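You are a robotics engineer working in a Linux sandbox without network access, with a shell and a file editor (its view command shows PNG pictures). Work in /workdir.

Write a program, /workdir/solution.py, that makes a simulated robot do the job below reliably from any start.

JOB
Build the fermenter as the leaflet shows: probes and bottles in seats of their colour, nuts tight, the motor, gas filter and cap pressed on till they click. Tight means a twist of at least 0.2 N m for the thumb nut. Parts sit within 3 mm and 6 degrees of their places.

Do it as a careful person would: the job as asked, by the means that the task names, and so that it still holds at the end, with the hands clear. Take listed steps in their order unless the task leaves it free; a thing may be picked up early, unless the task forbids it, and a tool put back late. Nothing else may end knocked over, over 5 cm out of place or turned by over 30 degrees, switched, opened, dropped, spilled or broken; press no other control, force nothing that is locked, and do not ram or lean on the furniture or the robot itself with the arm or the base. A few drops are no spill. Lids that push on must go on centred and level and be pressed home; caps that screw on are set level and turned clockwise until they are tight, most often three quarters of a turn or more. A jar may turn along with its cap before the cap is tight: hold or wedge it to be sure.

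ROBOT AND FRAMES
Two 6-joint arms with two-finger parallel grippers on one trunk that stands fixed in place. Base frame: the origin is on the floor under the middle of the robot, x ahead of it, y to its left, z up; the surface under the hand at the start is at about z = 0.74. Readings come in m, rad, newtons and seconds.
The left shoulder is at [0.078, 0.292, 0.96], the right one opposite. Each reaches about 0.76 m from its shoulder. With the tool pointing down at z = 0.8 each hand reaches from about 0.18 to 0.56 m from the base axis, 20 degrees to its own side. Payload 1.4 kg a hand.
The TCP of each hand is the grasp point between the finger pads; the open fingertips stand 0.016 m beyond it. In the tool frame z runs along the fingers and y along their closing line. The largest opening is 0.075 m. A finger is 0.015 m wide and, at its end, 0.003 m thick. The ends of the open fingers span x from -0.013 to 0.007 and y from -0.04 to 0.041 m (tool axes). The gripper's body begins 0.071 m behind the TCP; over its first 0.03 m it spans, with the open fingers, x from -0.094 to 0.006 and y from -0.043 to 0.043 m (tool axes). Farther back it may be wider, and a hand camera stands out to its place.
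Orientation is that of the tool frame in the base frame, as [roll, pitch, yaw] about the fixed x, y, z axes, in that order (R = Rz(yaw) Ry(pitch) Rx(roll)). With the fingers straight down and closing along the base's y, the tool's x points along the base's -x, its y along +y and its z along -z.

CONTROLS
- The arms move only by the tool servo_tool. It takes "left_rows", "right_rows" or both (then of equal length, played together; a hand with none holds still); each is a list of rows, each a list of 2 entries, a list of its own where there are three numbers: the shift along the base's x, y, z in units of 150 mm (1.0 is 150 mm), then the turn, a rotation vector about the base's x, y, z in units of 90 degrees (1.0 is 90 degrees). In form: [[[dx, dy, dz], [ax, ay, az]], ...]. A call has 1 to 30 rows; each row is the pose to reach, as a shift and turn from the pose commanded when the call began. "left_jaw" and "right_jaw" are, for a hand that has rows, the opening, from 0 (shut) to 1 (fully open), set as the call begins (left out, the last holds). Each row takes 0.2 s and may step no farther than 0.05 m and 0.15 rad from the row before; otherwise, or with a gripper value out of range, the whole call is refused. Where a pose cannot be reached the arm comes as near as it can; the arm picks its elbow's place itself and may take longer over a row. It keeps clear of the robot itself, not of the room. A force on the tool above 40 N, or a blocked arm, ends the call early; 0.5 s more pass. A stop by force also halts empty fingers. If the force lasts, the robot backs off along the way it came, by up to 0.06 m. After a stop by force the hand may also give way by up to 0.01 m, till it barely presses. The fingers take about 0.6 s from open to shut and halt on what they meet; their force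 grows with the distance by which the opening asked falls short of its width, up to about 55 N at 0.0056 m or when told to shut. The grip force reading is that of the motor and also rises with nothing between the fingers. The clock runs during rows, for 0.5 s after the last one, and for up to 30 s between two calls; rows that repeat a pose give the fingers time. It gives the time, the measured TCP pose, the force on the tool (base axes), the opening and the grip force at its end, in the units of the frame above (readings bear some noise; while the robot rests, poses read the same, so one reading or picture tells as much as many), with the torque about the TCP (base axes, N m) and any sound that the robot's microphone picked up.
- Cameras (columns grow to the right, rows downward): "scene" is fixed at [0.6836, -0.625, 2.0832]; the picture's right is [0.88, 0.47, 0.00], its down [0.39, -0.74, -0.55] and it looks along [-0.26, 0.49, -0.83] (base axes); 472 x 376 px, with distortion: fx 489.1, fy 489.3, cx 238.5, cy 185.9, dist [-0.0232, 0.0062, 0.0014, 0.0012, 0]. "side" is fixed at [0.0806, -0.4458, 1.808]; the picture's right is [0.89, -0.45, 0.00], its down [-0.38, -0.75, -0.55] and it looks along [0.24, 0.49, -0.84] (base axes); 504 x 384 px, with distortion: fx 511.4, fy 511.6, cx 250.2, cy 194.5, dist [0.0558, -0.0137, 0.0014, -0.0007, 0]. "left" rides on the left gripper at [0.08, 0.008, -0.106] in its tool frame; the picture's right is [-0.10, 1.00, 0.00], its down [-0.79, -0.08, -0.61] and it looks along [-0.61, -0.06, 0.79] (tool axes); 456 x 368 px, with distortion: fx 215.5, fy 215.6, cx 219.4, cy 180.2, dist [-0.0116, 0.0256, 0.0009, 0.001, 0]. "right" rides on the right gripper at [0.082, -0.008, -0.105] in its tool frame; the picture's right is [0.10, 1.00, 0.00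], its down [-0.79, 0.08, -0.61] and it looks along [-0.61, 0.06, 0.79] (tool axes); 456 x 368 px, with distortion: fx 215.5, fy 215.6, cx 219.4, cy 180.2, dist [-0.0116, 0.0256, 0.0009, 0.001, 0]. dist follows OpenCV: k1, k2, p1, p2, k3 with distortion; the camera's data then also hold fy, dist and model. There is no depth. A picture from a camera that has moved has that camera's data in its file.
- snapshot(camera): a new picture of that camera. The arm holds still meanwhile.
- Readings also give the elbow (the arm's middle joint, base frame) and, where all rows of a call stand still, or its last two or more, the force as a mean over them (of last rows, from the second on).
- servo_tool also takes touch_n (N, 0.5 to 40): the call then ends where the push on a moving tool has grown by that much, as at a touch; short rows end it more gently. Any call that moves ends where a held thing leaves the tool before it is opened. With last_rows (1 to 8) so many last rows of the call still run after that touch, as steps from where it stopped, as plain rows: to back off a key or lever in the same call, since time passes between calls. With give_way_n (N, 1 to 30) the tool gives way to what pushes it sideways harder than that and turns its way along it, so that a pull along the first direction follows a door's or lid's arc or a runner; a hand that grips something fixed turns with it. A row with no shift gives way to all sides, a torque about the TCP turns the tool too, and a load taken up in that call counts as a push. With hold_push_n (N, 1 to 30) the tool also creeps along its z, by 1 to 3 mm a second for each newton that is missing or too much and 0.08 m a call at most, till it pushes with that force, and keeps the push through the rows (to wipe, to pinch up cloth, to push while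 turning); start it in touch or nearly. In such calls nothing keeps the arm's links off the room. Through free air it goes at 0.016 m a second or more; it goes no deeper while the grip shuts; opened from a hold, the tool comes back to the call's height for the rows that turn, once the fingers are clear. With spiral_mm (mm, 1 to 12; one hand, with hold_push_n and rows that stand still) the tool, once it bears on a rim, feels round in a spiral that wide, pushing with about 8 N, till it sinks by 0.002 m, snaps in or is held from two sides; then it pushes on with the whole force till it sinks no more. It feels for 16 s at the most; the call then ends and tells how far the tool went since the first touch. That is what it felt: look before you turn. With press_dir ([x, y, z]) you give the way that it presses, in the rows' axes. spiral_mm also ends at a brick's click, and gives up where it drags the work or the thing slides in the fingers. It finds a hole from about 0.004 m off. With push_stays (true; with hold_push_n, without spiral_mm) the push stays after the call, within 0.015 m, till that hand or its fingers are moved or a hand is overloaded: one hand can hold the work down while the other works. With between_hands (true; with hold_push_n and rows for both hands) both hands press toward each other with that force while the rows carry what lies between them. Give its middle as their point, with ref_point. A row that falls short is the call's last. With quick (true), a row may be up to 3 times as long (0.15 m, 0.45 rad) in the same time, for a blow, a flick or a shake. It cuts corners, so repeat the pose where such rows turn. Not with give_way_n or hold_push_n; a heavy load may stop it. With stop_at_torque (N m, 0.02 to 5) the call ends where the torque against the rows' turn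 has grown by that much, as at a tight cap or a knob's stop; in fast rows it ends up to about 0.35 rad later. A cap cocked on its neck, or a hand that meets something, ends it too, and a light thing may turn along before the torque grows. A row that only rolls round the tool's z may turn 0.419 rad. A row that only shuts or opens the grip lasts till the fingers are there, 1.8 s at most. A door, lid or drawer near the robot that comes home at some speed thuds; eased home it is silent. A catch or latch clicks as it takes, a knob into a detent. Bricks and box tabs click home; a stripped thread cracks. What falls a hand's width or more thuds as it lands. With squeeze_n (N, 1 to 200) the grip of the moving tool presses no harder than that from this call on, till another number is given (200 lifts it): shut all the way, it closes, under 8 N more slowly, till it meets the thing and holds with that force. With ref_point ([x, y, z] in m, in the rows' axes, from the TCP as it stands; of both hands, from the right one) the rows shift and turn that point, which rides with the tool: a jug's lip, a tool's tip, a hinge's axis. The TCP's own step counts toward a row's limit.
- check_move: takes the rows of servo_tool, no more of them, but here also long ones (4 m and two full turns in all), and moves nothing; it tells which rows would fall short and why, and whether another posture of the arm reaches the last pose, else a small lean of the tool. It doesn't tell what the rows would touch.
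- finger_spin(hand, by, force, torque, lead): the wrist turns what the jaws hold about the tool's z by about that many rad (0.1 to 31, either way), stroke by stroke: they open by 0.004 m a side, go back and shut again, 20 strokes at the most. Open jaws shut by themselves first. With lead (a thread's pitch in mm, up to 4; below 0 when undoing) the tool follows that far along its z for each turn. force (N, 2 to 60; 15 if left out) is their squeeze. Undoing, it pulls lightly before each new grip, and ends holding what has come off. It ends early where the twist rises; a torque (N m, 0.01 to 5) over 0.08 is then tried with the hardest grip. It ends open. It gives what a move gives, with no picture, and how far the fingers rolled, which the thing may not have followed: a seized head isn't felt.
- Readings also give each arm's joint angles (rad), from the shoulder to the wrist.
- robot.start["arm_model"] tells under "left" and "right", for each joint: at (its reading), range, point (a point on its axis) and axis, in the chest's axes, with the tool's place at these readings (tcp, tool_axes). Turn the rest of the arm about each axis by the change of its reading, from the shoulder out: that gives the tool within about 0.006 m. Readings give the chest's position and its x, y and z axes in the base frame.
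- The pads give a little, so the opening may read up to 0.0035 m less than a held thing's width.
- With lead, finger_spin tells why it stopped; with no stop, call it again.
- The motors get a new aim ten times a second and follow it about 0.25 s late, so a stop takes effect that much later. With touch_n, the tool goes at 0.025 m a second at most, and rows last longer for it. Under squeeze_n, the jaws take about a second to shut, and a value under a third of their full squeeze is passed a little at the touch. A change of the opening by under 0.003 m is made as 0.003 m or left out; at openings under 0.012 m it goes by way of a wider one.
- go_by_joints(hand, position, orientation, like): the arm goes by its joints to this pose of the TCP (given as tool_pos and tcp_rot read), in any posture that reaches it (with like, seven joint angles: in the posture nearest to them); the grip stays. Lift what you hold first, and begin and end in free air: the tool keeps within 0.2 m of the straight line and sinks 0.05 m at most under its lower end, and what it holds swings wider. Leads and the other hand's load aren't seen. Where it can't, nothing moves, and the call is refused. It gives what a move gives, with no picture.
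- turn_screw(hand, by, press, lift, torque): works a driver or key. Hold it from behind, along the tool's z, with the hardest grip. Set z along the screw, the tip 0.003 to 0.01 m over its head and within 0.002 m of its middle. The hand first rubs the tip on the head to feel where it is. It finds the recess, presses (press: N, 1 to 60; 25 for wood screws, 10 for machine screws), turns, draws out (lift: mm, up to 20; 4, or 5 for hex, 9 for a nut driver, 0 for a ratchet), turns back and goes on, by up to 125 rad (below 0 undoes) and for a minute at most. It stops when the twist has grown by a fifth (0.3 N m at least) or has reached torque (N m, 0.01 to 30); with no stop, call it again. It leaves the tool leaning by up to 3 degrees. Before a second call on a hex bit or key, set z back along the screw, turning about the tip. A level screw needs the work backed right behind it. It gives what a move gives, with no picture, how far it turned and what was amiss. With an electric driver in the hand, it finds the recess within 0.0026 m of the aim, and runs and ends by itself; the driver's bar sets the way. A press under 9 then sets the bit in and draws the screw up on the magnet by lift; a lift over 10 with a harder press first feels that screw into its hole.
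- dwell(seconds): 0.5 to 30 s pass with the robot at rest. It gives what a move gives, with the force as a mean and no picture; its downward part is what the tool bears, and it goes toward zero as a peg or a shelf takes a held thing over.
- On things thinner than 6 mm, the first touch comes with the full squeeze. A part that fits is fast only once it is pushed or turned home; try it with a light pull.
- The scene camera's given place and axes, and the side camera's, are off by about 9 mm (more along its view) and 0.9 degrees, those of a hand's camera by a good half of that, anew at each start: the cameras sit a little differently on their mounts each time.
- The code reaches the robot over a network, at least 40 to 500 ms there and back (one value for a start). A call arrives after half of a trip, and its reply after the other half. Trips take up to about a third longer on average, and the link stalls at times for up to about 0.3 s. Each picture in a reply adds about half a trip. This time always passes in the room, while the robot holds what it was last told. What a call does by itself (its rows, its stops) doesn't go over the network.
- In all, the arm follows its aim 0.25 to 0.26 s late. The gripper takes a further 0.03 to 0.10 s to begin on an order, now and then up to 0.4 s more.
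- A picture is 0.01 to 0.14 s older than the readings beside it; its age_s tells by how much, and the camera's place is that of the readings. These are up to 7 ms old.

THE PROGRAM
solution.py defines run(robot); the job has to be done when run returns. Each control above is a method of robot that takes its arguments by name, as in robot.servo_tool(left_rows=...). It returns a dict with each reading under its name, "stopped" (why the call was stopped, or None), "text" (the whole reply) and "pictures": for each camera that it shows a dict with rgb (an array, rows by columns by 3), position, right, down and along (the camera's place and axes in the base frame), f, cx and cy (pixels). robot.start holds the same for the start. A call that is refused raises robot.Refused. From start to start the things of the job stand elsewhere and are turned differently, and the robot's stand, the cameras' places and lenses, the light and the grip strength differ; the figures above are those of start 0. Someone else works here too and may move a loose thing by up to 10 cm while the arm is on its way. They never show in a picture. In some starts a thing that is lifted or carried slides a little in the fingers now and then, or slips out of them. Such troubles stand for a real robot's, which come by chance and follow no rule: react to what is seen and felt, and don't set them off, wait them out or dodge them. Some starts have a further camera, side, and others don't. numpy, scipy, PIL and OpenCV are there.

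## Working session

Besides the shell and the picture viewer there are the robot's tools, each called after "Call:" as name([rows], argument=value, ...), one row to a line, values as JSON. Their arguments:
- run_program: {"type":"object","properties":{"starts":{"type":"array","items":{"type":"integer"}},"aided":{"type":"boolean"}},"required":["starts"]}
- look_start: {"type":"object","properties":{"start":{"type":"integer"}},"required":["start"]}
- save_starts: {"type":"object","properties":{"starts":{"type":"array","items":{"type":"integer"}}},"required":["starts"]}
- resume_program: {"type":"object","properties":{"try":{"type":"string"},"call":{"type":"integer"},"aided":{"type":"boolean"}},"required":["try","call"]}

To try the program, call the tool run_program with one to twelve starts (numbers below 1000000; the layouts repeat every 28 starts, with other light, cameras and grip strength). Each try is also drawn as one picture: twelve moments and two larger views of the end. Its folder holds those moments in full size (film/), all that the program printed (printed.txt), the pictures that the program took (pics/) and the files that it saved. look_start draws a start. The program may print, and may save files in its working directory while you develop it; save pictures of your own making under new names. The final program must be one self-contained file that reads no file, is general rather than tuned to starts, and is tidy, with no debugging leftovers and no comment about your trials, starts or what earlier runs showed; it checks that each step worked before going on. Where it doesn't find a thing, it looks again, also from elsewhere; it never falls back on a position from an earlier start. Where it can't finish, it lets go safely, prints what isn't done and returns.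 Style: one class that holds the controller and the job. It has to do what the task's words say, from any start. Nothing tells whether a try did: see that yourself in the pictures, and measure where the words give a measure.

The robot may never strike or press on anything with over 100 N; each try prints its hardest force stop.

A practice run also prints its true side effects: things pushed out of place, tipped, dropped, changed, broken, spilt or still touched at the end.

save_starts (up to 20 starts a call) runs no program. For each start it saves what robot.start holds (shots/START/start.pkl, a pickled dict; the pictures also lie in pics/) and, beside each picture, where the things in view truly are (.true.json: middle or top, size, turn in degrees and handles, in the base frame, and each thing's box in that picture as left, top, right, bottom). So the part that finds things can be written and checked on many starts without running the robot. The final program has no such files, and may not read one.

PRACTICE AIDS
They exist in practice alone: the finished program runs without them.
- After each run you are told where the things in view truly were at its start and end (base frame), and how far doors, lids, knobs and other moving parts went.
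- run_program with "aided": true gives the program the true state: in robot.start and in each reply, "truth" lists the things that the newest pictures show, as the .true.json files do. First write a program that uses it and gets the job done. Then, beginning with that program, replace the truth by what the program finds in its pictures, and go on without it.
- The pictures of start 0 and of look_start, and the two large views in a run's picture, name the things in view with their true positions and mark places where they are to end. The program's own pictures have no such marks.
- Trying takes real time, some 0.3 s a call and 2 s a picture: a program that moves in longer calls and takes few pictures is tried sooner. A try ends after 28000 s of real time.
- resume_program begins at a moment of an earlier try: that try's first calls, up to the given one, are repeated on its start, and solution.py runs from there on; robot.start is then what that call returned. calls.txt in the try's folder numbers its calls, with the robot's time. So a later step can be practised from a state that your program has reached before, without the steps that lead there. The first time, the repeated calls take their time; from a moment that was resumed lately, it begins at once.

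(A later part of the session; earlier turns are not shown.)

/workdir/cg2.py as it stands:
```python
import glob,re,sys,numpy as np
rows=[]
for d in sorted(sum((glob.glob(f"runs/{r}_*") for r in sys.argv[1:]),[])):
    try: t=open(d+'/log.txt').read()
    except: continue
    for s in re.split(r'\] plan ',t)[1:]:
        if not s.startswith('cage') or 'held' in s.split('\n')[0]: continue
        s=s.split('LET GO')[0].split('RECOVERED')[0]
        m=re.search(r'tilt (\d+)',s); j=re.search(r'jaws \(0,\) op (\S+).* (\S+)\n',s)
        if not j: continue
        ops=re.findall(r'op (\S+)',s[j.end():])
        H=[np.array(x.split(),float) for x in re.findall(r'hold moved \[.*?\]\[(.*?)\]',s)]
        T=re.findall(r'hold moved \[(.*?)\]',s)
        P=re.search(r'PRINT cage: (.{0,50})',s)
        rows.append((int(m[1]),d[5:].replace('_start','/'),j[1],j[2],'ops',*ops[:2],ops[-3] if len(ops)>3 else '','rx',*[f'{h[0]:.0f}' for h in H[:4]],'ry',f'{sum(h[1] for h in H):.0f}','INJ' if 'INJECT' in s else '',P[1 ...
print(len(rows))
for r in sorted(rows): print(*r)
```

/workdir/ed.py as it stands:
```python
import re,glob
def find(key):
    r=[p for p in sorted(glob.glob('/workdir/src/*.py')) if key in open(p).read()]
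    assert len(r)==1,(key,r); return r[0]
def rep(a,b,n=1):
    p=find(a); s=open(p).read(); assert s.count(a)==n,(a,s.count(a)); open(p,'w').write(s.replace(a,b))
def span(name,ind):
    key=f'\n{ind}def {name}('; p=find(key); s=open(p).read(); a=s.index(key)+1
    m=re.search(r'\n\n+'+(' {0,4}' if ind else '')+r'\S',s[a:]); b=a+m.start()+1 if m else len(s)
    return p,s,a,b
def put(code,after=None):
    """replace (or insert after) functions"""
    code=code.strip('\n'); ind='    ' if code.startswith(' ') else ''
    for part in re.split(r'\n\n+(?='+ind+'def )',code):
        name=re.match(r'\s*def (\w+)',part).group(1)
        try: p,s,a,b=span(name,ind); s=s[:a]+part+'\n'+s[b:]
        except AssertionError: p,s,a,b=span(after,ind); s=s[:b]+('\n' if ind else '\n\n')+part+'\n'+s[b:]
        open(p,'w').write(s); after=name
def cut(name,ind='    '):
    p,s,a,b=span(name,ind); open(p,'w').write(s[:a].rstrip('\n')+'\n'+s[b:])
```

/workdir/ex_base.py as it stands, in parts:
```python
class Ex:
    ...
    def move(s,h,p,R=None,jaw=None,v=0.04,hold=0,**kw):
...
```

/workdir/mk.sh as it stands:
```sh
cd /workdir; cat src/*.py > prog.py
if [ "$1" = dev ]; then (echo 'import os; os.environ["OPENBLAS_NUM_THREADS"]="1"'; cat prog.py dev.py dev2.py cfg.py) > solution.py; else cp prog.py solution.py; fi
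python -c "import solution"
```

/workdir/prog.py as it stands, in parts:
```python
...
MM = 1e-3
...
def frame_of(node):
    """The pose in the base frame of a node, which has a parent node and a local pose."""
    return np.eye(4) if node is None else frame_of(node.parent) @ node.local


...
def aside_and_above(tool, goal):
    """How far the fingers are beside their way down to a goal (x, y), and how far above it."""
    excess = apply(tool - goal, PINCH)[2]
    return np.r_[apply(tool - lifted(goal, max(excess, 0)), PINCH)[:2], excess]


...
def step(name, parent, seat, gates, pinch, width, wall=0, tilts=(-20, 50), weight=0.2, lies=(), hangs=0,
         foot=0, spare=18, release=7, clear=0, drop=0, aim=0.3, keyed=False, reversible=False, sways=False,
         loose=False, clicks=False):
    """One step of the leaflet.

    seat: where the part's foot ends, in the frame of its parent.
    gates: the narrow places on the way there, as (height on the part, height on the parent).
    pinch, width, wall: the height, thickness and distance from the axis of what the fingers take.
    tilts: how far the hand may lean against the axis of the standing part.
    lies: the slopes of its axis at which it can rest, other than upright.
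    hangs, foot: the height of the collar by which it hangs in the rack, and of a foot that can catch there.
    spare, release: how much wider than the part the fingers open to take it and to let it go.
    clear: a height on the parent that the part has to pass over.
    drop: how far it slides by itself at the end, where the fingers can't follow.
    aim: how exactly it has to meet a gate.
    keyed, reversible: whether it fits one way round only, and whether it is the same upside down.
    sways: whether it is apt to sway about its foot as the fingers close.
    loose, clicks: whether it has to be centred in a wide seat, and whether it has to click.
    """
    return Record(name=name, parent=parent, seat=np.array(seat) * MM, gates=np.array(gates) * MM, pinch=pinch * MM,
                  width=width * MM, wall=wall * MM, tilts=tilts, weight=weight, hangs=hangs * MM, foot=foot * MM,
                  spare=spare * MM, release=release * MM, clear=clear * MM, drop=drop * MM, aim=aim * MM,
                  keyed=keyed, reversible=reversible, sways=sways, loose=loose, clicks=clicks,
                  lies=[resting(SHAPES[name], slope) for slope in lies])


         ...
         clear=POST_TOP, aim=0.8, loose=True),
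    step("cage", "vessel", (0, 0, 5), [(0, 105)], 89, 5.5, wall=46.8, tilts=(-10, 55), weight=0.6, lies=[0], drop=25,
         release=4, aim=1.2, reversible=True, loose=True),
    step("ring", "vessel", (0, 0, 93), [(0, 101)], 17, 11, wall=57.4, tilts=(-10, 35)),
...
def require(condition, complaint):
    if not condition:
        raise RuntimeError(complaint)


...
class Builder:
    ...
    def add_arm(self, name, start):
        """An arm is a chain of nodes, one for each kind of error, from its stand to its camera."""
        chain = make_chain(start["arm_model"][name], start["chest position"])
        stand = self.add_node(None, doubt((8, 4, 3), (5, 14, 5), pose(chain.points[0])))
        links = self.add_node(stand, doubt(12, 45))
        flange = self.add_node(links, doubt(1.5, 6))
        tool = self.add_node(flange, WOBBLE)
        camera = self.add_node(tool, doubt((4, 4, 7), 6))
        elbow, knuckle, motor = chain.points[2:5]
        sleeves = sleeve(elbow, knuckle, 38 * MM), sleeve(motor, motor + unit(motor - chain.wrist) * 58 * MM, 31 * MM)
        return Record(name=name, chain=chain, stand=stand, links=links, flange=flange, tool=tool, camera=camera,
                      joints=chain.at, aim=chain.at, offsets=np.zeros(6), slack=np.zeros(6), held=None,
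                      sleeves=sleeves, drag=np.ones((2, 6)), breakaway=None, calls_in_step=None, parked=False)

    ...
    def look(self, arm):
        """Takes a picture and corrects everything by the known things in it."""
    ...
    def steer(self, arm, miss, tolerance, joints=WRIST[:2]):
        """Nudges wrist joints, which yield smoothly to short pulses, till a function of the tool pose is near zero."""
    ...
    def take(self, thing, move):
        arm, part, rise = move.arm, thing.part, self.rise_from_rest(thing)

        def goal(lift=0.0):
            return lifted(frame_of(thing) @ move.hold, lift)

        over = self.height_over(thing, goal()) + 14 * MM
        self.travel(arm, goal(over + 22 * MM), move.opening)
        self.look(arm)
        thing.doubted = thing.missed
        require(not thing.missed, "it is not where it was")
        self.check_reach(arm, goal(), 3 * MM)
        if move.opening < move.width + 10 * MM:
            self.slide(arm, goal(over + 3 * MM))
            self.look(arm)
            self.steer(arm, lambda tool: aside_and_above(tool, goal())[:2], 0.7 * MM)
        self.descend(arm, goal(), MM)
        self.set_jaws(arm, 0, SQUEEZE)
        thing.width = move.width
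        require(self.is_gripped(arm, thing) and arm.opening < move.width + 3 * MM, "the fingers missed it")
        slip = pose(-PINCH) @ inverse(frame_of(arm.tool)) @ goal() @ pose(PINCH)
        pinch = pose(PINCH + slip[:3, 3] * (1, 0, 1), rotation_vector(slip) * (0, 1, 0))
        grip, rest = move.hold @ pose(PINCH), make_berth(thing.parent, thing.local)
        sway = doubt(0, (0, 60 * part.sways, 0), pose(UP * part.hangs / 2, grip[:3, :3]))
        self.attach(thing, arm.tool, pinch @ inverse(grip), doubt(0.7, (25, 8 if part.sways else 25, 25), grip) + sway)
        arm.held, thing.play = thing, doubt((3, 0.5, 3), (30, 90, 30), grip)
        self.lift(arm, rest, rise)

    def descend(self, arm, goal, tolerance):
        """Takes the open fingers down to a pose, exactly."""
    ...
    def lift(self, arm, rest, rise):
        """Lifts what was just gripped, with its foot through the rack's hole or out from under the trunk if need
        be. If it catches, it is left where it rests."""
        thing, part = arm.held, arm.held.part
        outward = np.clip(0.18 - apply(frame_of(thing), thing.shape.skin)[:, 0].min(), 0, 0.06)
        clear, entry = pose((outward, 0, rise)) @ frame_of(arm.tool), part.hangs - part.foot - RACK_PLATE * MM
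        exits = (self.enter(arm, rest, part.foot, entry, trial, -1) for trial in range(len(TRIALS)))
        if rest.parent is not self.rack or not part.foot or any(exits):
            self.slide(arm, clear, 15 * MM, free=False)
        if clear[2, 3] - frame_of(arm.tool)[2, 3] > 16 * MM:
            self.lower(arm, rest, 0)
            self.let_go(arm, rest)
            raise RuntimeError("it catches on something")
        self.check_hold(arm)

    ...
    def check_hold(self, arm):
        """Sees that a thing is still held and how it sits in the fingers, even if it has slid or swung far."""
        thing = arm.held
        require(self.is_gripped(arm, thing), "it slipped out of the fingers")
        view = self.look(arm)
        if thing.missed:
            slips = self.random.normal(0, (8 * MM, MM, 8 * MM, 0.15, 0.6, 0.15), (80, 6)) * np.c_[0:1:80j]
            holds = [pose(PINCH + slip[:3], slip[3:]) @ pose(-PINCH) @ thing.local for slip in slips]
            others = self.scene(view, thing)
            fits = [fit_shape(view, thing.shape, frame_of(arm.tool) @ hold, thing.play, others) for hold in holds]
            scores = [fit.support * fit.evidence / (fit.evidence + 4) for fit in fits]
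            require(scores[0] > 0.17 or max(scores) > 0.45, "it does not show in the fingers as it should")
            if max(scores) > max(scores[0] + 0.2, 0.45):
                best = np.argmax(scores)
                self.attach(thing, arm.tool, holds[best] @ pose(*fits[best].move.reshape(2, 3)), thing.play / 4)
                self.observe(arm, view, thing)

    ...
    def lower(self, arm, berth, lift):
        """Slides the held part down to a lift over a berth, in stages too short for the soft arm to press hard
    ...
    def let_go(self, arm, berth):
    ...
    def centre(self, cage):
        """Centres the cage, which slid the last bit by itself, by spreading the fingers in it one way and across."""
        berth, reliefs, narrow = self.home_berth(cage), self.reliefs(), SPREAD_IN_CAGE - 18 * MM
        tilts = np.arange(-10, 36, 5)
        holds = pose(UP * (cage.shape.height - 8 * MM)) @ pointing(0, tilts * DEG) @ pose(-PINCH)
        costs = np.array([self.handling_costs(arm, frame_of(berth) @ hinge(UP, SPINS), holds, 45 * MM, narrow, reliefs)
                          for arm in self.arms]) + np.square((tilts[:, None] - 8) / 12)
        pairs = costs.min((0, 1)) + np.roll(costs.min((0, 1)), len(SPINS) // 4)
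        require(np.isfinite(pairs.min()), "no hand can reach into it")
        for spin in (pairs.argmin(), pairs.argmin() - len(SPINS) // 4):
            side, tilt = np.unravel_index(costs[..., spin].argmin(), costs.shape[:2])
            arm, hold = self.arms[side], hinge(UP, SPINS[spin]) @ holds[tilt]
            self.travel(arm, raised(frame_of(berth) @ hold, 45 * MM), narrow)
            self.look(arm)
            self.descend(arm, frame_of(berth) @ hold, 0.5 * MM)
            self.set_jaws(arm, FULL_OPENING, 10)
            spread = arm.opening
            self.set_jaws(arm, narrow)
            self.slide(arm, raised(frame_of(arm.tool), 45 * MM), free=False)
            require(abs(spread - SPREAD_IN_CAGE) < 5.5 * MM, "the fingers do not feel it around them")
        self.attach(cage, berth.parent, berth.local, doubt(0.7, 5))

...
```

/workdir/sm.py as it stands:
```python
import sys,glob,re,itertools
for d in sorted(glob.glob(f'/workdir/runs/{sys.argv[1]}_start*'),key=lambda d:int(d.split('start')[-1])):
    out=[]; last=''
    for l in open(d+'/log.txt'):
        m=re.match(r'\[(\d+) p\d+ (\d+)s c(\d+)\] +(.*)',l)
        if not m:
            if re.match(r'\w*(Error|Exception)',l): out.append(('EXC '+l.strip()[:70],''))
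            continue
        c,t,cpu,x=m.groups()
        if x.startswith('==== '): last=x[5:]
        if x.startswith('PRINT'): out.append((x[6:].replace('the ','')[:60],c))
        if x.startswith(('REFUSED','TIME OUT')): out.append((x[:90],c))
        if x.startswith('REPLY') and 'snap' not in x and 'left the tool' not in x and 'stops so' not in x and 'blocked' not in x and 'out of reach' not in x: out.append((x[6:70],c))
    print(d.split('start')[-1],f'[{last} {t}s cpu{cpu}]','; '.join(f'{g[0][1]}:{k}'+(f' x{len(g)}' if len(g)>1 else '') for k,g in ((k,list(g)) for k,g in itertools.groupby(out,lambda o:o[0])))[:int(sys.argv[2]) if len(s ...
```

```bash
cd /workdir && cat > /tmp/p.py <<'EOF'
from ed import *
rep('''         loose=False, clicks=False):''','''         rolls=False, loose=False, clicks=False):''')
rep('''    sways: whether it is apt to sway about its foot as the fingers close.''','''    sways, rolls: whether it is apt to sway about its foot as the fingers close, and to roll between them.''')
rep('''sways=sways, loose=loose''','''sways=sways, rolls=rolls, loose=loose''')
rep('''[(0, 105)], 89, 5.5, wall=46.8, tilts=(-10, 55), weight=0.6, lies=[0], drop=25,
         release=4, aim=1.2, reversible=True, loose=True),''','''[(0, 105)], 86.5, 5.5, wall=46.8, tilts=(-10, 55), weight=0.6, lies=[0],
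         drop=27.5, release=4, aim=1.2, reversible=True, rolls=True, loose=True),''')
rep('''        thing.width = move.width
''','''        thing.width, arm.grip = move.width, arm.opening
''')
rep('''slack=np.zeros(6), held=None,
''','''slack=np.zeros(6), held=None, grip=0,
''')
rep('''        be. If it catches, it is left where it rests."""''','''        be. If it catches, or begins to roll between the fingers, it is left where it rests."""''')
rep('''        if clear[2, 3] - frame_of(arm.tool)[2, 3] > 16 * MM:
            self.lower(arm, rest, 0)
            self.let_go(arm, rest)
            raise RuntimeError("it catches on something")
''','''        rolls = part.rolls and arm.grip - arm.opening > (0.15 + self.whim) * MM
        if rolls or clear[2, 3] - frame_of(arm.tool)[2, 3] > 16 * MM:
            self.lower(arm, rest, 0)
            self.snags += [frame_of(arm.tool)] if rolls else []
            self.let_go(arm, rest)
            raise RuntimeError("it rolls between the fingers" if rolls else "it catches on something")
''')
rep('''            require(scores[0] > 0.17 or max(scores) > 0.45, "it does not show in the fingers as it should")''','''            unmoved = scores[0] > 0.17 and arm.opening > 0.7 * arm.grip
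            require(unmoved or max(scores) > 0.45, "it does not show in the fingers as it should")''')
EOF
python /tmp/p.py 2>&1 || (cp /tmp/p.py p_tmp.py && python p_tmp.py; rm p_tmp.py); cat old/cfg_base.py; grep -n "rolls" src/*.py | cut -c1-150
```

```text
STOP=3; TMAX=3800
DROPS={}
def after(s): pass
def before(s): pass
@patch('bring')
def _(old,s,arm,berth,*a):
    D.drop=DROPS.get(D.start,{}).pop(s.parts.index(arm.held),None) if berth.home else None
    return old(s,arm,berth,*a)
D.drop=None
@patch('play')
def _(old,s,arm,aims,*a,**k):
    if D.drop is None or not arm.held: return old(s,arm,aims,*a,**k)
    n=max(int(D.drop*(len(aims)-3)),1); D.drop=None; say('INJECT',arm.held.name,n,len(aims))
    old(s,arm,aims[:n]); old(s,arm,aims[n:n+3],arm.opening+.005); old(s,arm,[arm.aim]*5,0)
    raise RuntimeError('injected slip')
@patch('look')
def _(old,s,arm,*a,**k):
    r=old(s,arm,*a,**k)
    T={t['name']:t for t in D.last.get('truth') or []}
    if s.parts[1].placed and not s.parts[2].placed and 'baffle cage' in T and 'culture vessel' in T:
        c,v=T['baffle cage'],T['culture vessel']; R=frame_of(arm.tool)[:3,:3]
        say('  CAGE off(tool xy)',((np.array(c['centre'])-v['centre'])*(1e3,1e3,0)@R)[:2],'tilt',c['tilt'],'cage',(c['centre']-D.B)*1e3,'vessel',(v['centre']-D.B)*1e3,'est',((apply(frame_of(s.parts[1]),UP*.087)-apply(frame_of(s.parts[0]),UP*.092))*1e3@R)[:2])
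    return r
src/e_parts.py:166:         rolls=False, loose=False, clicks=False):
src/e_parts.py:180:    sways, rolls: whether it is apt to sway about its foot as the fingers close, and to roll between them.
src/e_parts.py:186:                  keyed=keyed, reversible=reversible, sways=sways, rolls=rolls, loose=loose, clicks=clicks,
src/e_parts.py:199:         drop=27.5, release=4, aim=1.2, reversible=True, rolls=True, loose=True),
src/i_job.py:70:        rolls = np.arange(-24, 25, 8) if cramped and thing.shape.reach < 30 * MM else [0]
src/i_job.py:71:        spins, rolls = np.transpose(list(itertools.product(spins, rolls)))
src/i_job.py:72:        turns = hinge(UP, spins * DEG) @ hinge((1, 0, 0), rolls * DEG, UP * pinch)
src/i_job.py:75:        costs += drawbacks[:, None] + np.square(rolls / 12) + 2 * cramped
src/i_job.py:225:        rolls = part.rolls and arm.grip - arm.opening > (0.15 + self.whim) * MM
src/i_job.py:226:        if rolls or clear[2, 3] - frame_of(arm.tool)[2, 3] > 16 * MM:
src/i_job.py:228:            self.snags += [frame_of(arm.tool)] if rolls else []
src/i_job.py:230:            raise RuntimeError("it rolls between the fingers" if rolls else "it catches on something")
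```

```bash
cd /workdir && cat > p_tmp.py <<'EOF'
from ed import *
rep('''            self.descend(arm, frame_of(berth) @ hold, 0.5 * MM)
''','''            self.descend(arm, frame_of(berth) @ hold, MM)
            self.look(arm)
            self.steer(arm, lambda tool: aside_and_above(tool, frame_of(berth) @ hold)[:2], 0.4 * MM)
''')
EOF
python p_tmp.py; rm p_tmp.py; cp old/cfg_base.py cfg.py; ./mk.sh dev; cat resume.txt
```

```text
/workdir/runs/030_start147/state1.pkl
```

Call:
run_program(starts=[175], aided=true)

```text
start 175: the program ran to its end; ended at 433 s after 176 calls; force stops 0; side effects: none; picture: runs/032_start175/film.png
truly, at the start (base frame, m): culture vessel middle [0.539, 0.449, 0.792], turned -122.0 degrees; baffle cage middle [0.653, 0.65, 0.784], turned 149.0 degrees; sealing ring middle [0.353, 0.476, 0.748], turned -104.0 degrees; fermenter head middle [0.347, 0.749, 0.755], turned -71.0 degrees; stirrer middle [0.409, 0.016, 0.812], turned 19.0 degrees; blue acidity probe middle [0.531, -0.138, 0.83], turned -90.0 degrees; yellow temperature probe middle [0.531, -0.048, 0.83], turned -90.0 degrees; black sampling tube middle [0.531, -0.228, 0.823], turned -90.0 degrees; green gas tube middle [0.531, -0.093, 0.827], turned -90.0 degrees; red condenser middle [0.531, -0.183, 0.886], turned -90.0 degrees; acid bottle middle [0.45, -0.214, 0.778], turned 146.0 degrees; alkali bottle middle [0.629, -0.229, 0.778], turned -144.0 degrees; inoculum vial middle [0.325, -0.037, 0.772], turned -61.0 degrees; thumb nut middle [0.26, 0.215, 0.749], turned -177.0 degrees; thumb nut middle [0.576, -0.116, 0.749], turned -50.0 degrees; thumb nut middle [0.305, -0.285, 0.749], turned -178.0 degrees
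truly, at the end (base frame, m): culture vessel middle [0.431, 0.2, 0.807], turned 132.0 degrees; baffle cage middle [0.431, 0.2, 0.804], turned 94.0 degrees; sealing ring middle [0.431, 0.2, 0.856], turned 166.0 degrees; fermenter head middle [0.347, 0.749, 0.755], turned -71.0 degrees; stirrer middle [0.409, 0.016, 0.812], turned 19.0 degrees; blue acidity probe middle [0.531, -0.138, 0.83], turned -90.0 degrees; yellow temperature probe middle [0.531, -0.048, 0.83], turned -90.0 degrees; black sampling tube middle [0.531, -0.228, 0.823], turned -90.0 degrees; green gas tube middle [0.531, -0.093, 0.827], turned -90.0 degrees; red condenser middle [0.531, -0.183, 0.886], turned -90.0 degrees; acid bottle middle [0.45, -0.214, 0.778], turned 146.0 degrees; alkali bottle middle [0.629, -0.229, 0.778], turned -144.0 degrees; inoculum vial middle [0.325, -0.037, 0.772], turned -61.0 degrees; thumb nut middle [0.26, 0.215, 0.749], turned -177.0 degrees; thumb nut middle [0.576, -0.116, 0.749], turned -50.0 degrees; thumb nut middle [0.305, -0.285, 0.749], turned -178.0 degrees
```

```bash
cd /workdir; python sm.py 032; python cg2.py 032; grep "CAGE off" runs/032*/log.txt | cut -c1-200
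```

```text
175 [STEP 3 head 432s cpu80] 48:alkali bottle: what looked like it is something else
1
55 032/175 7.5 44.4 ops 7.5 7.1 7.1 rx -23 1 2 -0 ry 6  
[119 p37 328s c73]   CAGE off(tool xy) [-0.8 -0.3] tilt 0 cage [ 1.2 -1.3 64. ] vessel [ 0.2 -0.3 67. ] est [-0.8  0.1]
[122 p38 336s c74]   CAGE off(tool xy) [ 0.3 -1.4] tilt 0 cage [ 1.2 -1.3 64. ] vessel [ 0.2 -0.3 67. ] est [-0.1 -1.3]
[127 p39 344s c74]   CAGE off(tool xy) [ 0.4 -1.4] tilt 0 cage [ 1.2 -1.3 64. ] vessel [ 0.2 -0.3 67. ] est [ 1.7 -0.8]
[137 p40 363s c75]   CAGE off(tool xy) [0. 0.] tilt 0 cage [ 0.2 -0.3 64. ] vessel [ 0.2 -0.3 67. ] est [-1.  -1.8]
[143 p41 372s c75]   CAGE off(tool xy) [0. 0.] tilt 0 cage [ 0.2 -0.3 64. ] vessel [ 0.2 -0.3 67. ] est [-1.  -1.8]
[154 p42 394s c76]   CAGE off(tool xy) [0. 0.] tilt 0 cage [ 0.2 -0.3 64. ] vessel [ 0.2 -0.3 67. ] est [0. 0.]
[159 p43 402s c76]   CAGE off(tool xy) [0. 0.] tilt 0 cage [ 0.2 -0.3 64. ] vessel [ 0.2 -0.3 67. ] est [ 0. -0.]
[161 p44 410s c77]   CAGE off(tool xy) [0. 0.] tilt 0 cage [ 0.2 -0.3 64. ] vessel [ 0.2 -0.3 67. ] est [-0.  0.]
[165 p45 415s c77]   CAGE off(tool xy) [0. 0.] tilt 0 cage [ 0.2 -0.3 64. ] vessel [ 0.2 -0.3 67. ] est [0. 0.]
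```

Call:
run_program(starts=[203,231,259,287,185,213], aided=true)

```text
start 203: the program ran to its end; ended at 320 s after 144 calls; force stops 0; side effects: none; picture: runs/033_start203/film.png
truly, at the start (base frame, m): culture vessel middle [0.539, 0.449, 0.792], turned -122.0 degrees; baffle cage middle [0.653, 0.65, 0.784], turned 149.0 degrees; sealing ring middle [0.353, 0.476, 0.748], turned -104.0 degrees; fermenter head middle [0.347, 0.749, 0.755], turned -71.0 degrees; stirrer middle [0.409, 0.016, 0.812], turned 19.0 degrees; blue acidity probe middle [0.531, -0.138, 0.83], turned -90.0 degrees; yellow temperature probe middle [0.531, -0.048, 0.83], turned -90.0 degrees; black sampling tube middle [0.531, -0.228, 0.823], turned -90.0 degrees; green gas tube middle [0.531, -0.093, 0.827], turned -90.0 degrees; red condenser middle [0.531, -0.183, 0.886], turned -90.0 degrees; acid bottle middle [0.45, -0.213, 0.778], turned 146.0 degrees; alkali bottle middle [0.629, -0.229, 0.778], turned -144.0 degrees; inoculum vial middle [0.325, -0.037, 0.772], turned -61.0 degrees; thumb nut middle [0.26, 0.215, 0.749], turned -177.0 degrees; thumb nut middle [0.577, -0.116, 0.749], turned -50.0 degrees; thumb nut middle [0.305, -0.285, 0.749], turned -178.0 degrees
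truly, at the end (base frame, m): culture vessel middle [0.43, 0.201, 0.807], turned 161.0 degrees; baffle cage middle [0.431, 0.2, 0.804], turned 92.0 degrees; sealing ring middle [0.43, 0.2, 0.856], turned 166.0 degrees; fermenter head middle [0.347, 0.749, 0.755], turned -71.0 degrees; stirrer middle [0.409, 0.016, 0.812], turned 19.0 degrees; blue acidity probe middle [0.531, -0.138, 0.83], turned -90.0 degrees; yellow temperature probe middle [0.531, -0.048, 0.83], turned -90.0 degrees; black sampling tube middle [0.531, -0.228, 0.823], turned -90.0 degrees; green gas tube middle [0.531, -0.093, 0.827], turned -90.0 degrees; red condenser middle [0.531, -0.183, 0.886], turned -90.0 degrees; acid bottle middle [0.45, -0.213, 0.778], turned 146.0 degrees; alkali bottle middle [0.629, -0.229, 0.778], turned -144.0 degrees; inoculum vial middle [0.325, -0.037, 0.772], turned -61.0 degrees; thumb nut middle [0.26, 0.215, 0.749], turned -177.0 degrees; thumb nut middle [0.577, -0.116, 0.749], turned -50.0 degrees; thumb nut middle [0.305, -0.285, 0.749], turned -178.0 degrees

start 231: the program ran to its end; ended at 370 s after 167 calls; force stops 0; side effects: none; picture: runs/033_start231/film.png
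truly, at the start (base frame, m): culture vessel middle [0.539, 0.449, 0.792], turned -122.0 degrees; baffle cage middle [0.653, 0.65, 0.784], turned 149.0 degrees; sealing ring middle [0.353, 0.476, 0.748], turned -104.0 degrees; fermenter head middle [0.347, 0.749, 0.755], turned -71.0 degrees; stirrer middle [0.409, 0.016, 0.812], turned 19.0 degrees; blue acidity probe middle [0.531, -0.138, 0.83], turned -90.0 degrees; yellow temperature probe middle [0.531, -0.048, 0.83], turned -90.0 degrees; black sampling tube middle [0.531, -0.228, 0.823], turned -90.0 degrees; green gas tube middle [0.531, -0.093, 0.827], turned -90.0 degrees; red condenser middle [0.531, -0.183, 0.886], turned -90.0 degrees; acid bottle middle [0.45, -0.214, 0.778], turned 146.0 degrees; alkali bottle middle [0.629, -0.229, 0.778], turned -144.0 degrees; inoculum vial middle [0.325, -0.037, 0.772], turned -61.0 degrees; thumb nut middle [0.26, 0.215, 0.749], turned -177.0 degrees; thumb nut middle [0.576, -0.116, 0.749], turned -50.0 degrees; thumb nut middle [0.305, -0.285, 0.749], turned -178.0 degrees
truly, at the end (base frame, m): culture vessel middle [0.43, 0.2, 0.807], turned -166.0 degrees; baffle cage middle [0.431, 0.2, 0.804], turned 91.0 degrees; sealing ring middle [0.43, 0.199, 0.856], turned -179.0 degrees; fermenter head middle [0.347, 0.749, 0.755], turned -71.0 degrees; stirrer middle [0.409, 0.016, 0.812], turned 19.0 degrees; blue acidity probe middle [0.531, -0.138, 0.83], turned -90.0 degrees; yellow temperature probe middle [0.531, -0.048, 0.83], turned -90.0 degrees; black sampling tube middle [0.531, -0.228, 0.823], turned -90.0 degrees; green gas tube middle [0.531, -0.093, 0.827], turned -90.0 degrees; red condenser middle [0.531, -0.183, 0.886], turned -90.0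 degrees; acid bottle middle [0.45, -0.214, 0.778], turned 146.0 degrees; alkali bottle middle [0.629, -0.229, 0.778], turned -144.0 degrees; inoculum vial middle [0.325, -0.037, 0.772], turned -61.0 degrees; thumb nut middle [0.26, 0.215, 0.749], turned -177.0 degrees; thumb nut middle [0.576, -0.116, 0.749], turned -50.0 degrees; thumb nut middle [0.305, -0.285, 0.749], turned -178.0 degrees

start 259: the program ran to its end; ended at 329 s after 157 calls; force stops 0; side effects: none; picture: runs/033_start259/film.png
truly, at the start (base frame, m): culture vessel middle [0.539, 0.449, 0.792], turned -122.0 degrees; baffle cage middle [0.653, 0.65, 0.784], turned 149.0 degrees; sealing ring middle [0.353, 0.476, 0.748], turned -104.0 degrees; fermenter head middle [0.347, 0.749, 0.755], turned -71.0 degrees; stirrer middle [0.409, 0.016, 0.812], turned 19.0 degrees; blue acidity probe middle [0.531, -0.138, 0.83], turned -90.0 degrees; yellow temperature probe middle [0.531, -0.048, 0.83], turned -90.0 degrees; black sampling tube middle [0.531, -0.228, 0.823], turned -90.0 degrees; green gas tube middle [0.531, -0.093, 0.827], turned -90.0 degrees; red condenser middle [0.531, -0.183, 0.886], turned -90.0 degrees; acid bottle middle [0.45, -0.214, 0.778], turned 146.0 degrees; alkali bottle middle [0.629, -0.229, 0.778], turned -144.0 degrees; inoculum vial middle [0.325, -0.037, 0.772], turned -61.0 degrees; thumb nut middle [0.26, 0.215, 0.749], turned -177.0 degrees; thumb nut middle [0.576, -0.116, 0.749], turned -50.0 degrees; thumb nut middle [0.305, -0.285, 0.749], turned -178.0 degrees
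truly, at the end (base frame, m): culture vessel middle [0.432, 0.201, 0.807], turned 179.0 degrees; baffle cage middle [0.433, 0.201, 0.804], turned 91.0 degrees; sealing ring middle [0.432, 0.2, 0.856], turned -179.0 degrees; fermenter head middle [0.347, 0.749, 0.755], turned -71.0 degrees; stirrer middle [0.409, 0.016, 0.812], turned 19.0 degrees; blue acidity probe middle [0.531, -0.138, 0.83], turned -90.0 degrees; yellow temperature probe middle [0.531, -0.048, 0.83], turned -90.0 degrees; black sampling tube middle [0.531, -0.228, 0.823], turned -90.0 degrees; green gas tube middle [0.531, -0.093, 0.827], turned -90.0 degrees; red condenser middle [0.531, -0.183, 0.886], turned -90.0 degrees; acid bottle middle [0.45, -0.214, 0.778], turned 146.0 degrees; alkali bottle middle [0.629, -0.229, 0.778], turned -144.0 degrees; inoculum vial middle [0.325, -0.037, 0.772], turned -61.0 degrees; thumb nut middle [0.26, 0.215, 0.749], turned -177.0 degrees; thumb nut middle [0.576, -0.116, 0.749], turned -50.0 degrees; thumb nut middle [0.305, -0.285, 0.749], turned -178.0 degrees

start 287: the program ran to its end; ended at 351 s after 159 calls; force stops 0; side effects: none; picture: runs/033_start287/film.png
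truly, at the start (base frame, m): culture vessel middle [0.539, 0.449, 0.792], turned -122.0 degrees; baffle cage middle [0.653, 0.65, 0.784], turned 149.0 degrees; sealing ring middle [0.353, 0.476, 0.748], turned -104.0 degrees; fermenter head middle [0.347, 0.749, 0.755], turned -71.0 degrees; stirrer middle [0.409, 0.016, 0.812], turned 19.0 degrees; blue acidity probe middle [0.531, -0.138, 0.83], turned -90.0 degrees; yellow temperature probe middle [0.531, -0.048, 0.83], turned -90.0 degrees; black sampling tube middle [0.531, -0.228, 0.823], turned -90.0 degrees; green gas tube middle [0.531, -0.093, 0.827], turned -90.0 degrees; red condenser middle [0.531, -0.183, 0.886], turned -90.0 degrees; acid bottle middle [0.45, -0.214, 0.778], turned 146.0 degrees; alkali bottle middle [0.629, -0.229, 0.778], turned -144.0 degrees; inoculum vial middle [0.325, -0.037, 0.772], turned -61.0 degrees; thumb nut middle [0.26, 0.215, 0.749], turned -177.0 degrees; thumb nut middle [0.576, -0.116, 0.749], turned -50.0 degrees; thumb nut middle [0.305, -0.285, 0.749], turned -178.0 degrees
truly, at the end (base frame, m): culture vessel middle [0.43, 0.199, 0.807], turned -165.0 degrees; baffle cage middle [0.43, 0.2, 0.804], turned 91.0 degrees; sealing ring middle [0.43, 0.198, 0.856], turned -104.0 degrees; fermenter head middle [0.347, 0.749, 0.755], turned -71.0 degrees; stirrer middle [0.409, 0.016, 0.812], turned 19.0 degrees; blue acidity probe middle [0.531, -0.138, 0.83], turned -90.0 degrees; yellow temperature probe middle [0.531, -0.048, 0.83], turned -90.0 degrees; black sampling tube middle [0.531, -0.228, 0.823], turned -90.0 degrees; green gas tube middle [0.531, -0.093, 0.827], turned -90.0 degrees; red condenser middle [0.531, -0.183, 0.886], turned -90.0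 degrees; acid bottle middle [0.45, -0.214, 0.778], turned 146.0 degrees; alkali bottle middle [0.629, -0.229, 0.778], turned -144.0 degrees; inoculum vial middle [0.325, -0.037, 0.772], turned -61.0 degrees; thumb nut middle [0.26, 0.215, 0.749], turned -177.0 degrees; thumb nut middle [0.576, -0.116, 0.749], turned -50.0 degrees; thumb nut middle [0.305, -0.285, 0.749], turned -178.0 degrees

start 185: the program ran to its end; ended at 507 s after 240 calls; force stops 0; side effects: none; picture: runs/033_start185/film.png
truly, at the start (base frame, m): culture vessel middle [0.557, 0.312, 0.792], turned 176.0 degrees; baffle cage middle [0.673, 0.505, 0.784], turned -37.0 degrees; sealing ring middle [0.391, 0.329, 0.748], turned -167.0 degrees; fermenter head middle [0.393, 0.535, 0.755], turned 157.0 degrees; stirrer middle [0.661, -0.255, 0.812], turned 122.0 degrees; blue acidity probe middle [0.531, -0.238, 0.83], turned -90.0 degrees; yellow temperature probe middle [0.531, -0.148, 0.83], turned -90.0 degrees; black sampling tube middle [0.531, -0.328, 0.823], turned -90.0 degrees; green gas tube middle [0.531, -0.193, 0.827], turned -90.0 degrees; red condenser middle [0.531, -0.283, 0.886], turned -90.0 degrees; acid bottle middle [0.286, 0.039, 0.778], turned -160.0 degrees; alkali bottle middle [0.265, -0.364, 0.778], turned -83.0 degrees; inoculum vial middle [0.367, -0.084, 0.772], turned 3.0 degrees; thumb nut middle [0.437, -0.282, 0.749], turned 125.0 degrees; thumb nut middle [0.288, -0.272, 0.749], turned 110.0 degrees; thumb nut middle [0.27, -0.11, 0.749], turned -159.0 degrees
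truly, at the end (base frame, m): culture vessel middle [0.431, 0.099, 0.807], turned 101.0 degrees; baffle cage middle [0.431, 0.099, 0.804], turned -60.0 degrees; sealing ring middle [0.432, 0.098, 0.856], turned 147.0 degrees; fermenter head middle [0.393, 0.535, 0.755], turned 157.0 degrees; stirrer middle [0.661, -0.255, 0.812], turned 122.0 degrees; blue acidity probe middle [0.531, -0.238, 0.83], turned -90.0 degrees; yellow temperature probe middle [0.531, -0.148, 0.83], turned -90.0 degrees; black sampling tube middle [0.531, -0.328, 0.823], turned -90.0 degrees; green gas tube middle [0.531, -0.193, 0.827], turned -90.0 degrees; red condenser middle [0.531, -0.283, 0.886], turned -90.0 degrees; acid bottle middle [0.286, 0.039, 0.778], turned -160.0 degrees; alkali bottle middle [0.265, -0.364, 0.778], turned -83.0 degrees; inoculum vial middle [0.367, -0.084, 0.772], turned 3.0 degrees; thumb nut middle [0.437, -0.282, 0.749], turned 125.0 degrees; thumb nut middle [0.288, -0.272, 0.749], turned 110.0 degrees; thumb nut middle [0.27, -0.11, 0.749], turned -159.0 degrees

start 213: the program ran to its end; ended at 328 s after 140 calls; force stops 0; side effects: none; picture: runs/033_start213/film.png
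truly, at the start (base frame, m): culture vessel middle [0.557, 0.312, 0.792], turned 176.0 degrees; baffle cage middle [0.673, 0.505, 0.784], turned -37.0 degrees; sealing ring middle [0.391, 0.329, 0.748], turned -167.0 degrees; fermenter head middle [0.393, 0.535, 0.755], turned 157.0 degrees; stirrer middle [0.661, -0.255, 0.812], turned 122.0 degrees; blue acidity probe middle [0.531, -0.238, 0.83], turned -90.0 degrees; yellow temperature probe middle [0.531, -0.148, 0.83], turned -90.0 degrees; black sampling tube middle [0.531, -0.328, 0.823], turned -90.0 degrees; green gas tube middle [0.531, -0.193, 0.827], turned -90.0 degrees; red condenser middle [0.531, -0.283, 0.886], turned -90.0 degrees; acid bottle middle [0.286, 0.039, 0.778], turned -160.0 degrees; alkali bottle middle [0.265, -0.364, 0.778], turned -83.0 degrees; inoculum vial middle [0.367, -0.084, 0.772], turned 3.0 degrees; thumb nut middle [0.437, -0.282, 0.749], turned 125.0 degrees; thumb nut middle [0.288, -0.272, 0.749], turned 110.0 degrees; thumb nut middle [0.27, -0.11, 0.749], turned -159.0 degrees
truly, at the end (base frame, m): culture vessel middle [0.431, 0.099, 0.807], turned 99.0 degrees; baffle cage middle [0.431, 0.101, 0.804], turned -99.0 degrees; sealing ring middle [0.43, 0.099, 0.856], turned 147.0 degrees; fermenter head middle [0.393, 0.535, 0.755], turned 157.0 degrees; stirrer middle [0.661, -0.255, 0.812], turned 122.0 degrees; blue acidity probe middle [0.531, -0.238, 0.83], turned -90.0 degrees; yellow temperature probe middle [0.531, -0.148, 0.83], turned -90.0 degrees; black sampling tube middle [0.531, -0.328, 0.823], turned -90.0 degrees; green gas tube middle [0.531, -0.193, 0.827], turned -90.0 degrees; red condenser middle [0.531, -0.283, 0.886], turned -90.0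 degrees; acid bottle middle [0.286, 0.039, 0.778], turned -160.0 degrees; alkali bottle middle [0.265, -0.364, 0.778], turned -83.0 degrees; inoculum vial middle [0.367, -0.084, 0.772], turned 3.0 degrees; thumb nut middle [0.437, -0.282, 0.749], turned 125.0 degrees; thumb nut middle [0.288, -0.272, 0.749], turned 110.0 degrees; thumb nut middle [0.27, -0.11, 0.749], turned -159.0 degrees
```

```bash
cd /workdir; python sm.py 033 400; python cg2.py 033; for d in runs/033*; do grep "CAGE off" $d/log.txt | tail -1| cut -c1-160; done; grep -h "PRINT\|plan \|LET GO" runs/033_start185/log.txt | cut -c1-200
```

```text
185 [STEP 3 head 507s cpu103] 82:cage: it rolls between fingers; 140:cage: it would not go in; 191:cage: fingers do not feel it around them
203 [STEP 3 head 320s cpu53] 
213 [STEP 3 head 328s cpu60] 
231 [STEP 3 head 370s cpu71] 50:nut: what looked like it is something else
259 [STEP 3 head 329s cpu54] 
287 [STEP 3 head 350s cpu66] 
8
15 033/185 7.3 43.0 ops 7.3 7.3 7.3 rx 8 -0 0 1 ry -0  
40 033/213 6.2 50.5 ops 6.2 6.2 6.2 rx -41 0 -1 -0 ry -6  
45 033/185 4.6 33.5 ops 4.6 4.4 4.4 rx 9 -0 0 0 ry -8  it would not go in
45 033/185 6.6 49.3 ops 6.4 6.4 6.4 rx ry 0  
55 033/203 7.3 44.9 ops 7.3 7.3 7.3 rx 16 4 2 -0 ry 7  
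55 033/231 7.5 42.6 ops 7.5 7.5 7.5 rx 15 0 -1 -0 ry 8  
55 033/259 7.5 42.9 ops 7.5 7.5 7.5 rx -25 0 1 0 ry 6  
55 033/287 7.6 44.0 ops 7.6 7.3 7.3 rx -22 -4 -4 -0 ry 4  
[231 p55 494s c101]   CAGE off(tool xy) [0. 0.] tilt 0 cage [ 0.2 -1.3 64. ] vessel [ 0.2 -1.3 67. ] est [0.9 0.4]
[136 p38 308s c52]   CAGE off(tool xy) [-1.4  0. ] tilt 0 cage [ 0.2 -0.3 64. ] vessel [-0.8  0.7 67. ] est [-0.  0.]
[128 p38 310s c58]   CAGE off(tool xy) [1.  1.7] tilt 0 cage [ 0.2  0.7 64. ] vessel [ 0.2 -1.3 67. ] est [0.8 1.3]
[155 p45 355s c69]   CAGE off(tool xy) [-0.8  0.5] tilt 0 cage [ 0.2 -0.3 64. ] vessel [-0.8 -0.3 67. ] est [1.6 1. ]
[142 p38 309s c52]   CAGE off(tool xy) [-0.5 -0.9] tilt 0 cage [ 0.2 -1.3 64. ] vessel [ 0.2 -0.3 67. ] est [-0.9  0.3]
[149 p46 337s c65]   CAGE off(tool xy) [0.1 1.4] tilt 0 cage [-0.8 -0.3 64. ] vessel [ 0.2 -1.3 67. ] est [0.1 1.2]
[45 p18 135s c37] plan vessel left cost 0.6 [555.5 266.3 841.4] tilt 15 hd 0 0.024 home
[70 p24 185s c39]  LET GO vessel True in berth [ 0.7 -0.1  2.3] axis [-3.2  1.6] TRUE [ 1.2 -0.3 67. ] z [ 15. 120.] tilt 0 yaw 101.0 est [ 0.6 -0.  69.1]
[70 p24 185s c40] plan cage left cost 4.8 [682.7 468.2 827.5] tilt 45 hd 15 0.0235 home
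[82 p26 207s c40]  LET GO cage True in berth [251.5 405.3 -14.9] axis [-0.2 -3.2] TRUE [255.3 402.7  44. ] z [ 0. 88.] tilt 0 yaw -44.0 est [251.5 405.1  43.2]
[82 p26 207s c40] PRINT cage: it rolls between the fingers
[85 p27 211s c41] plan cage left cost 5.0 [679.8 467.4 827. ] tilt 45 hd 0 0.0235 home
[140 p35 346s c91] PRINT cage: it would not go in
[150 p38 361s c93]  LET GO cage True in berth [ 1.8 -2.   1. ] axis [8.5 2.3] TRUE [179.2 119.7  44. ] z [ 0. 88.] tilt 0 yaw -58.0 est [178.1 120.1  44.8]
[150 p38 361s c93] plan cage left cost 0.7 [569.  207.9 830.4] tilt 15 hd -59 0.0235 home
[176 p44 402s c95]  LET GO cage True in berth [-1.2  0.4  0.5] axis [ -5.4 -10.5] TRUE [ 0.2 -0.3 64. ] z [ 20. 108.] tilt 0 yaw -60.0 est [-0.5  1.1 66. ]
[191 p46 425s c96] PRINT cage: the fingers do not feel it around them
[217 p51 469s c99] plan ring left cost 3.1 [375.4 393.  760.5] tilt 10 hd 15 0.029 home
[240 p56 507s c101]  LET GO ring True in berth [ 1.3  0.1 -0.2] axis [ 0.4 -2.8] TRUE [  1.2  -2.3 116. ] z [108. 124.] tilt 0 yaw 147.0 est [  0.6  -1.8 116.9]
```

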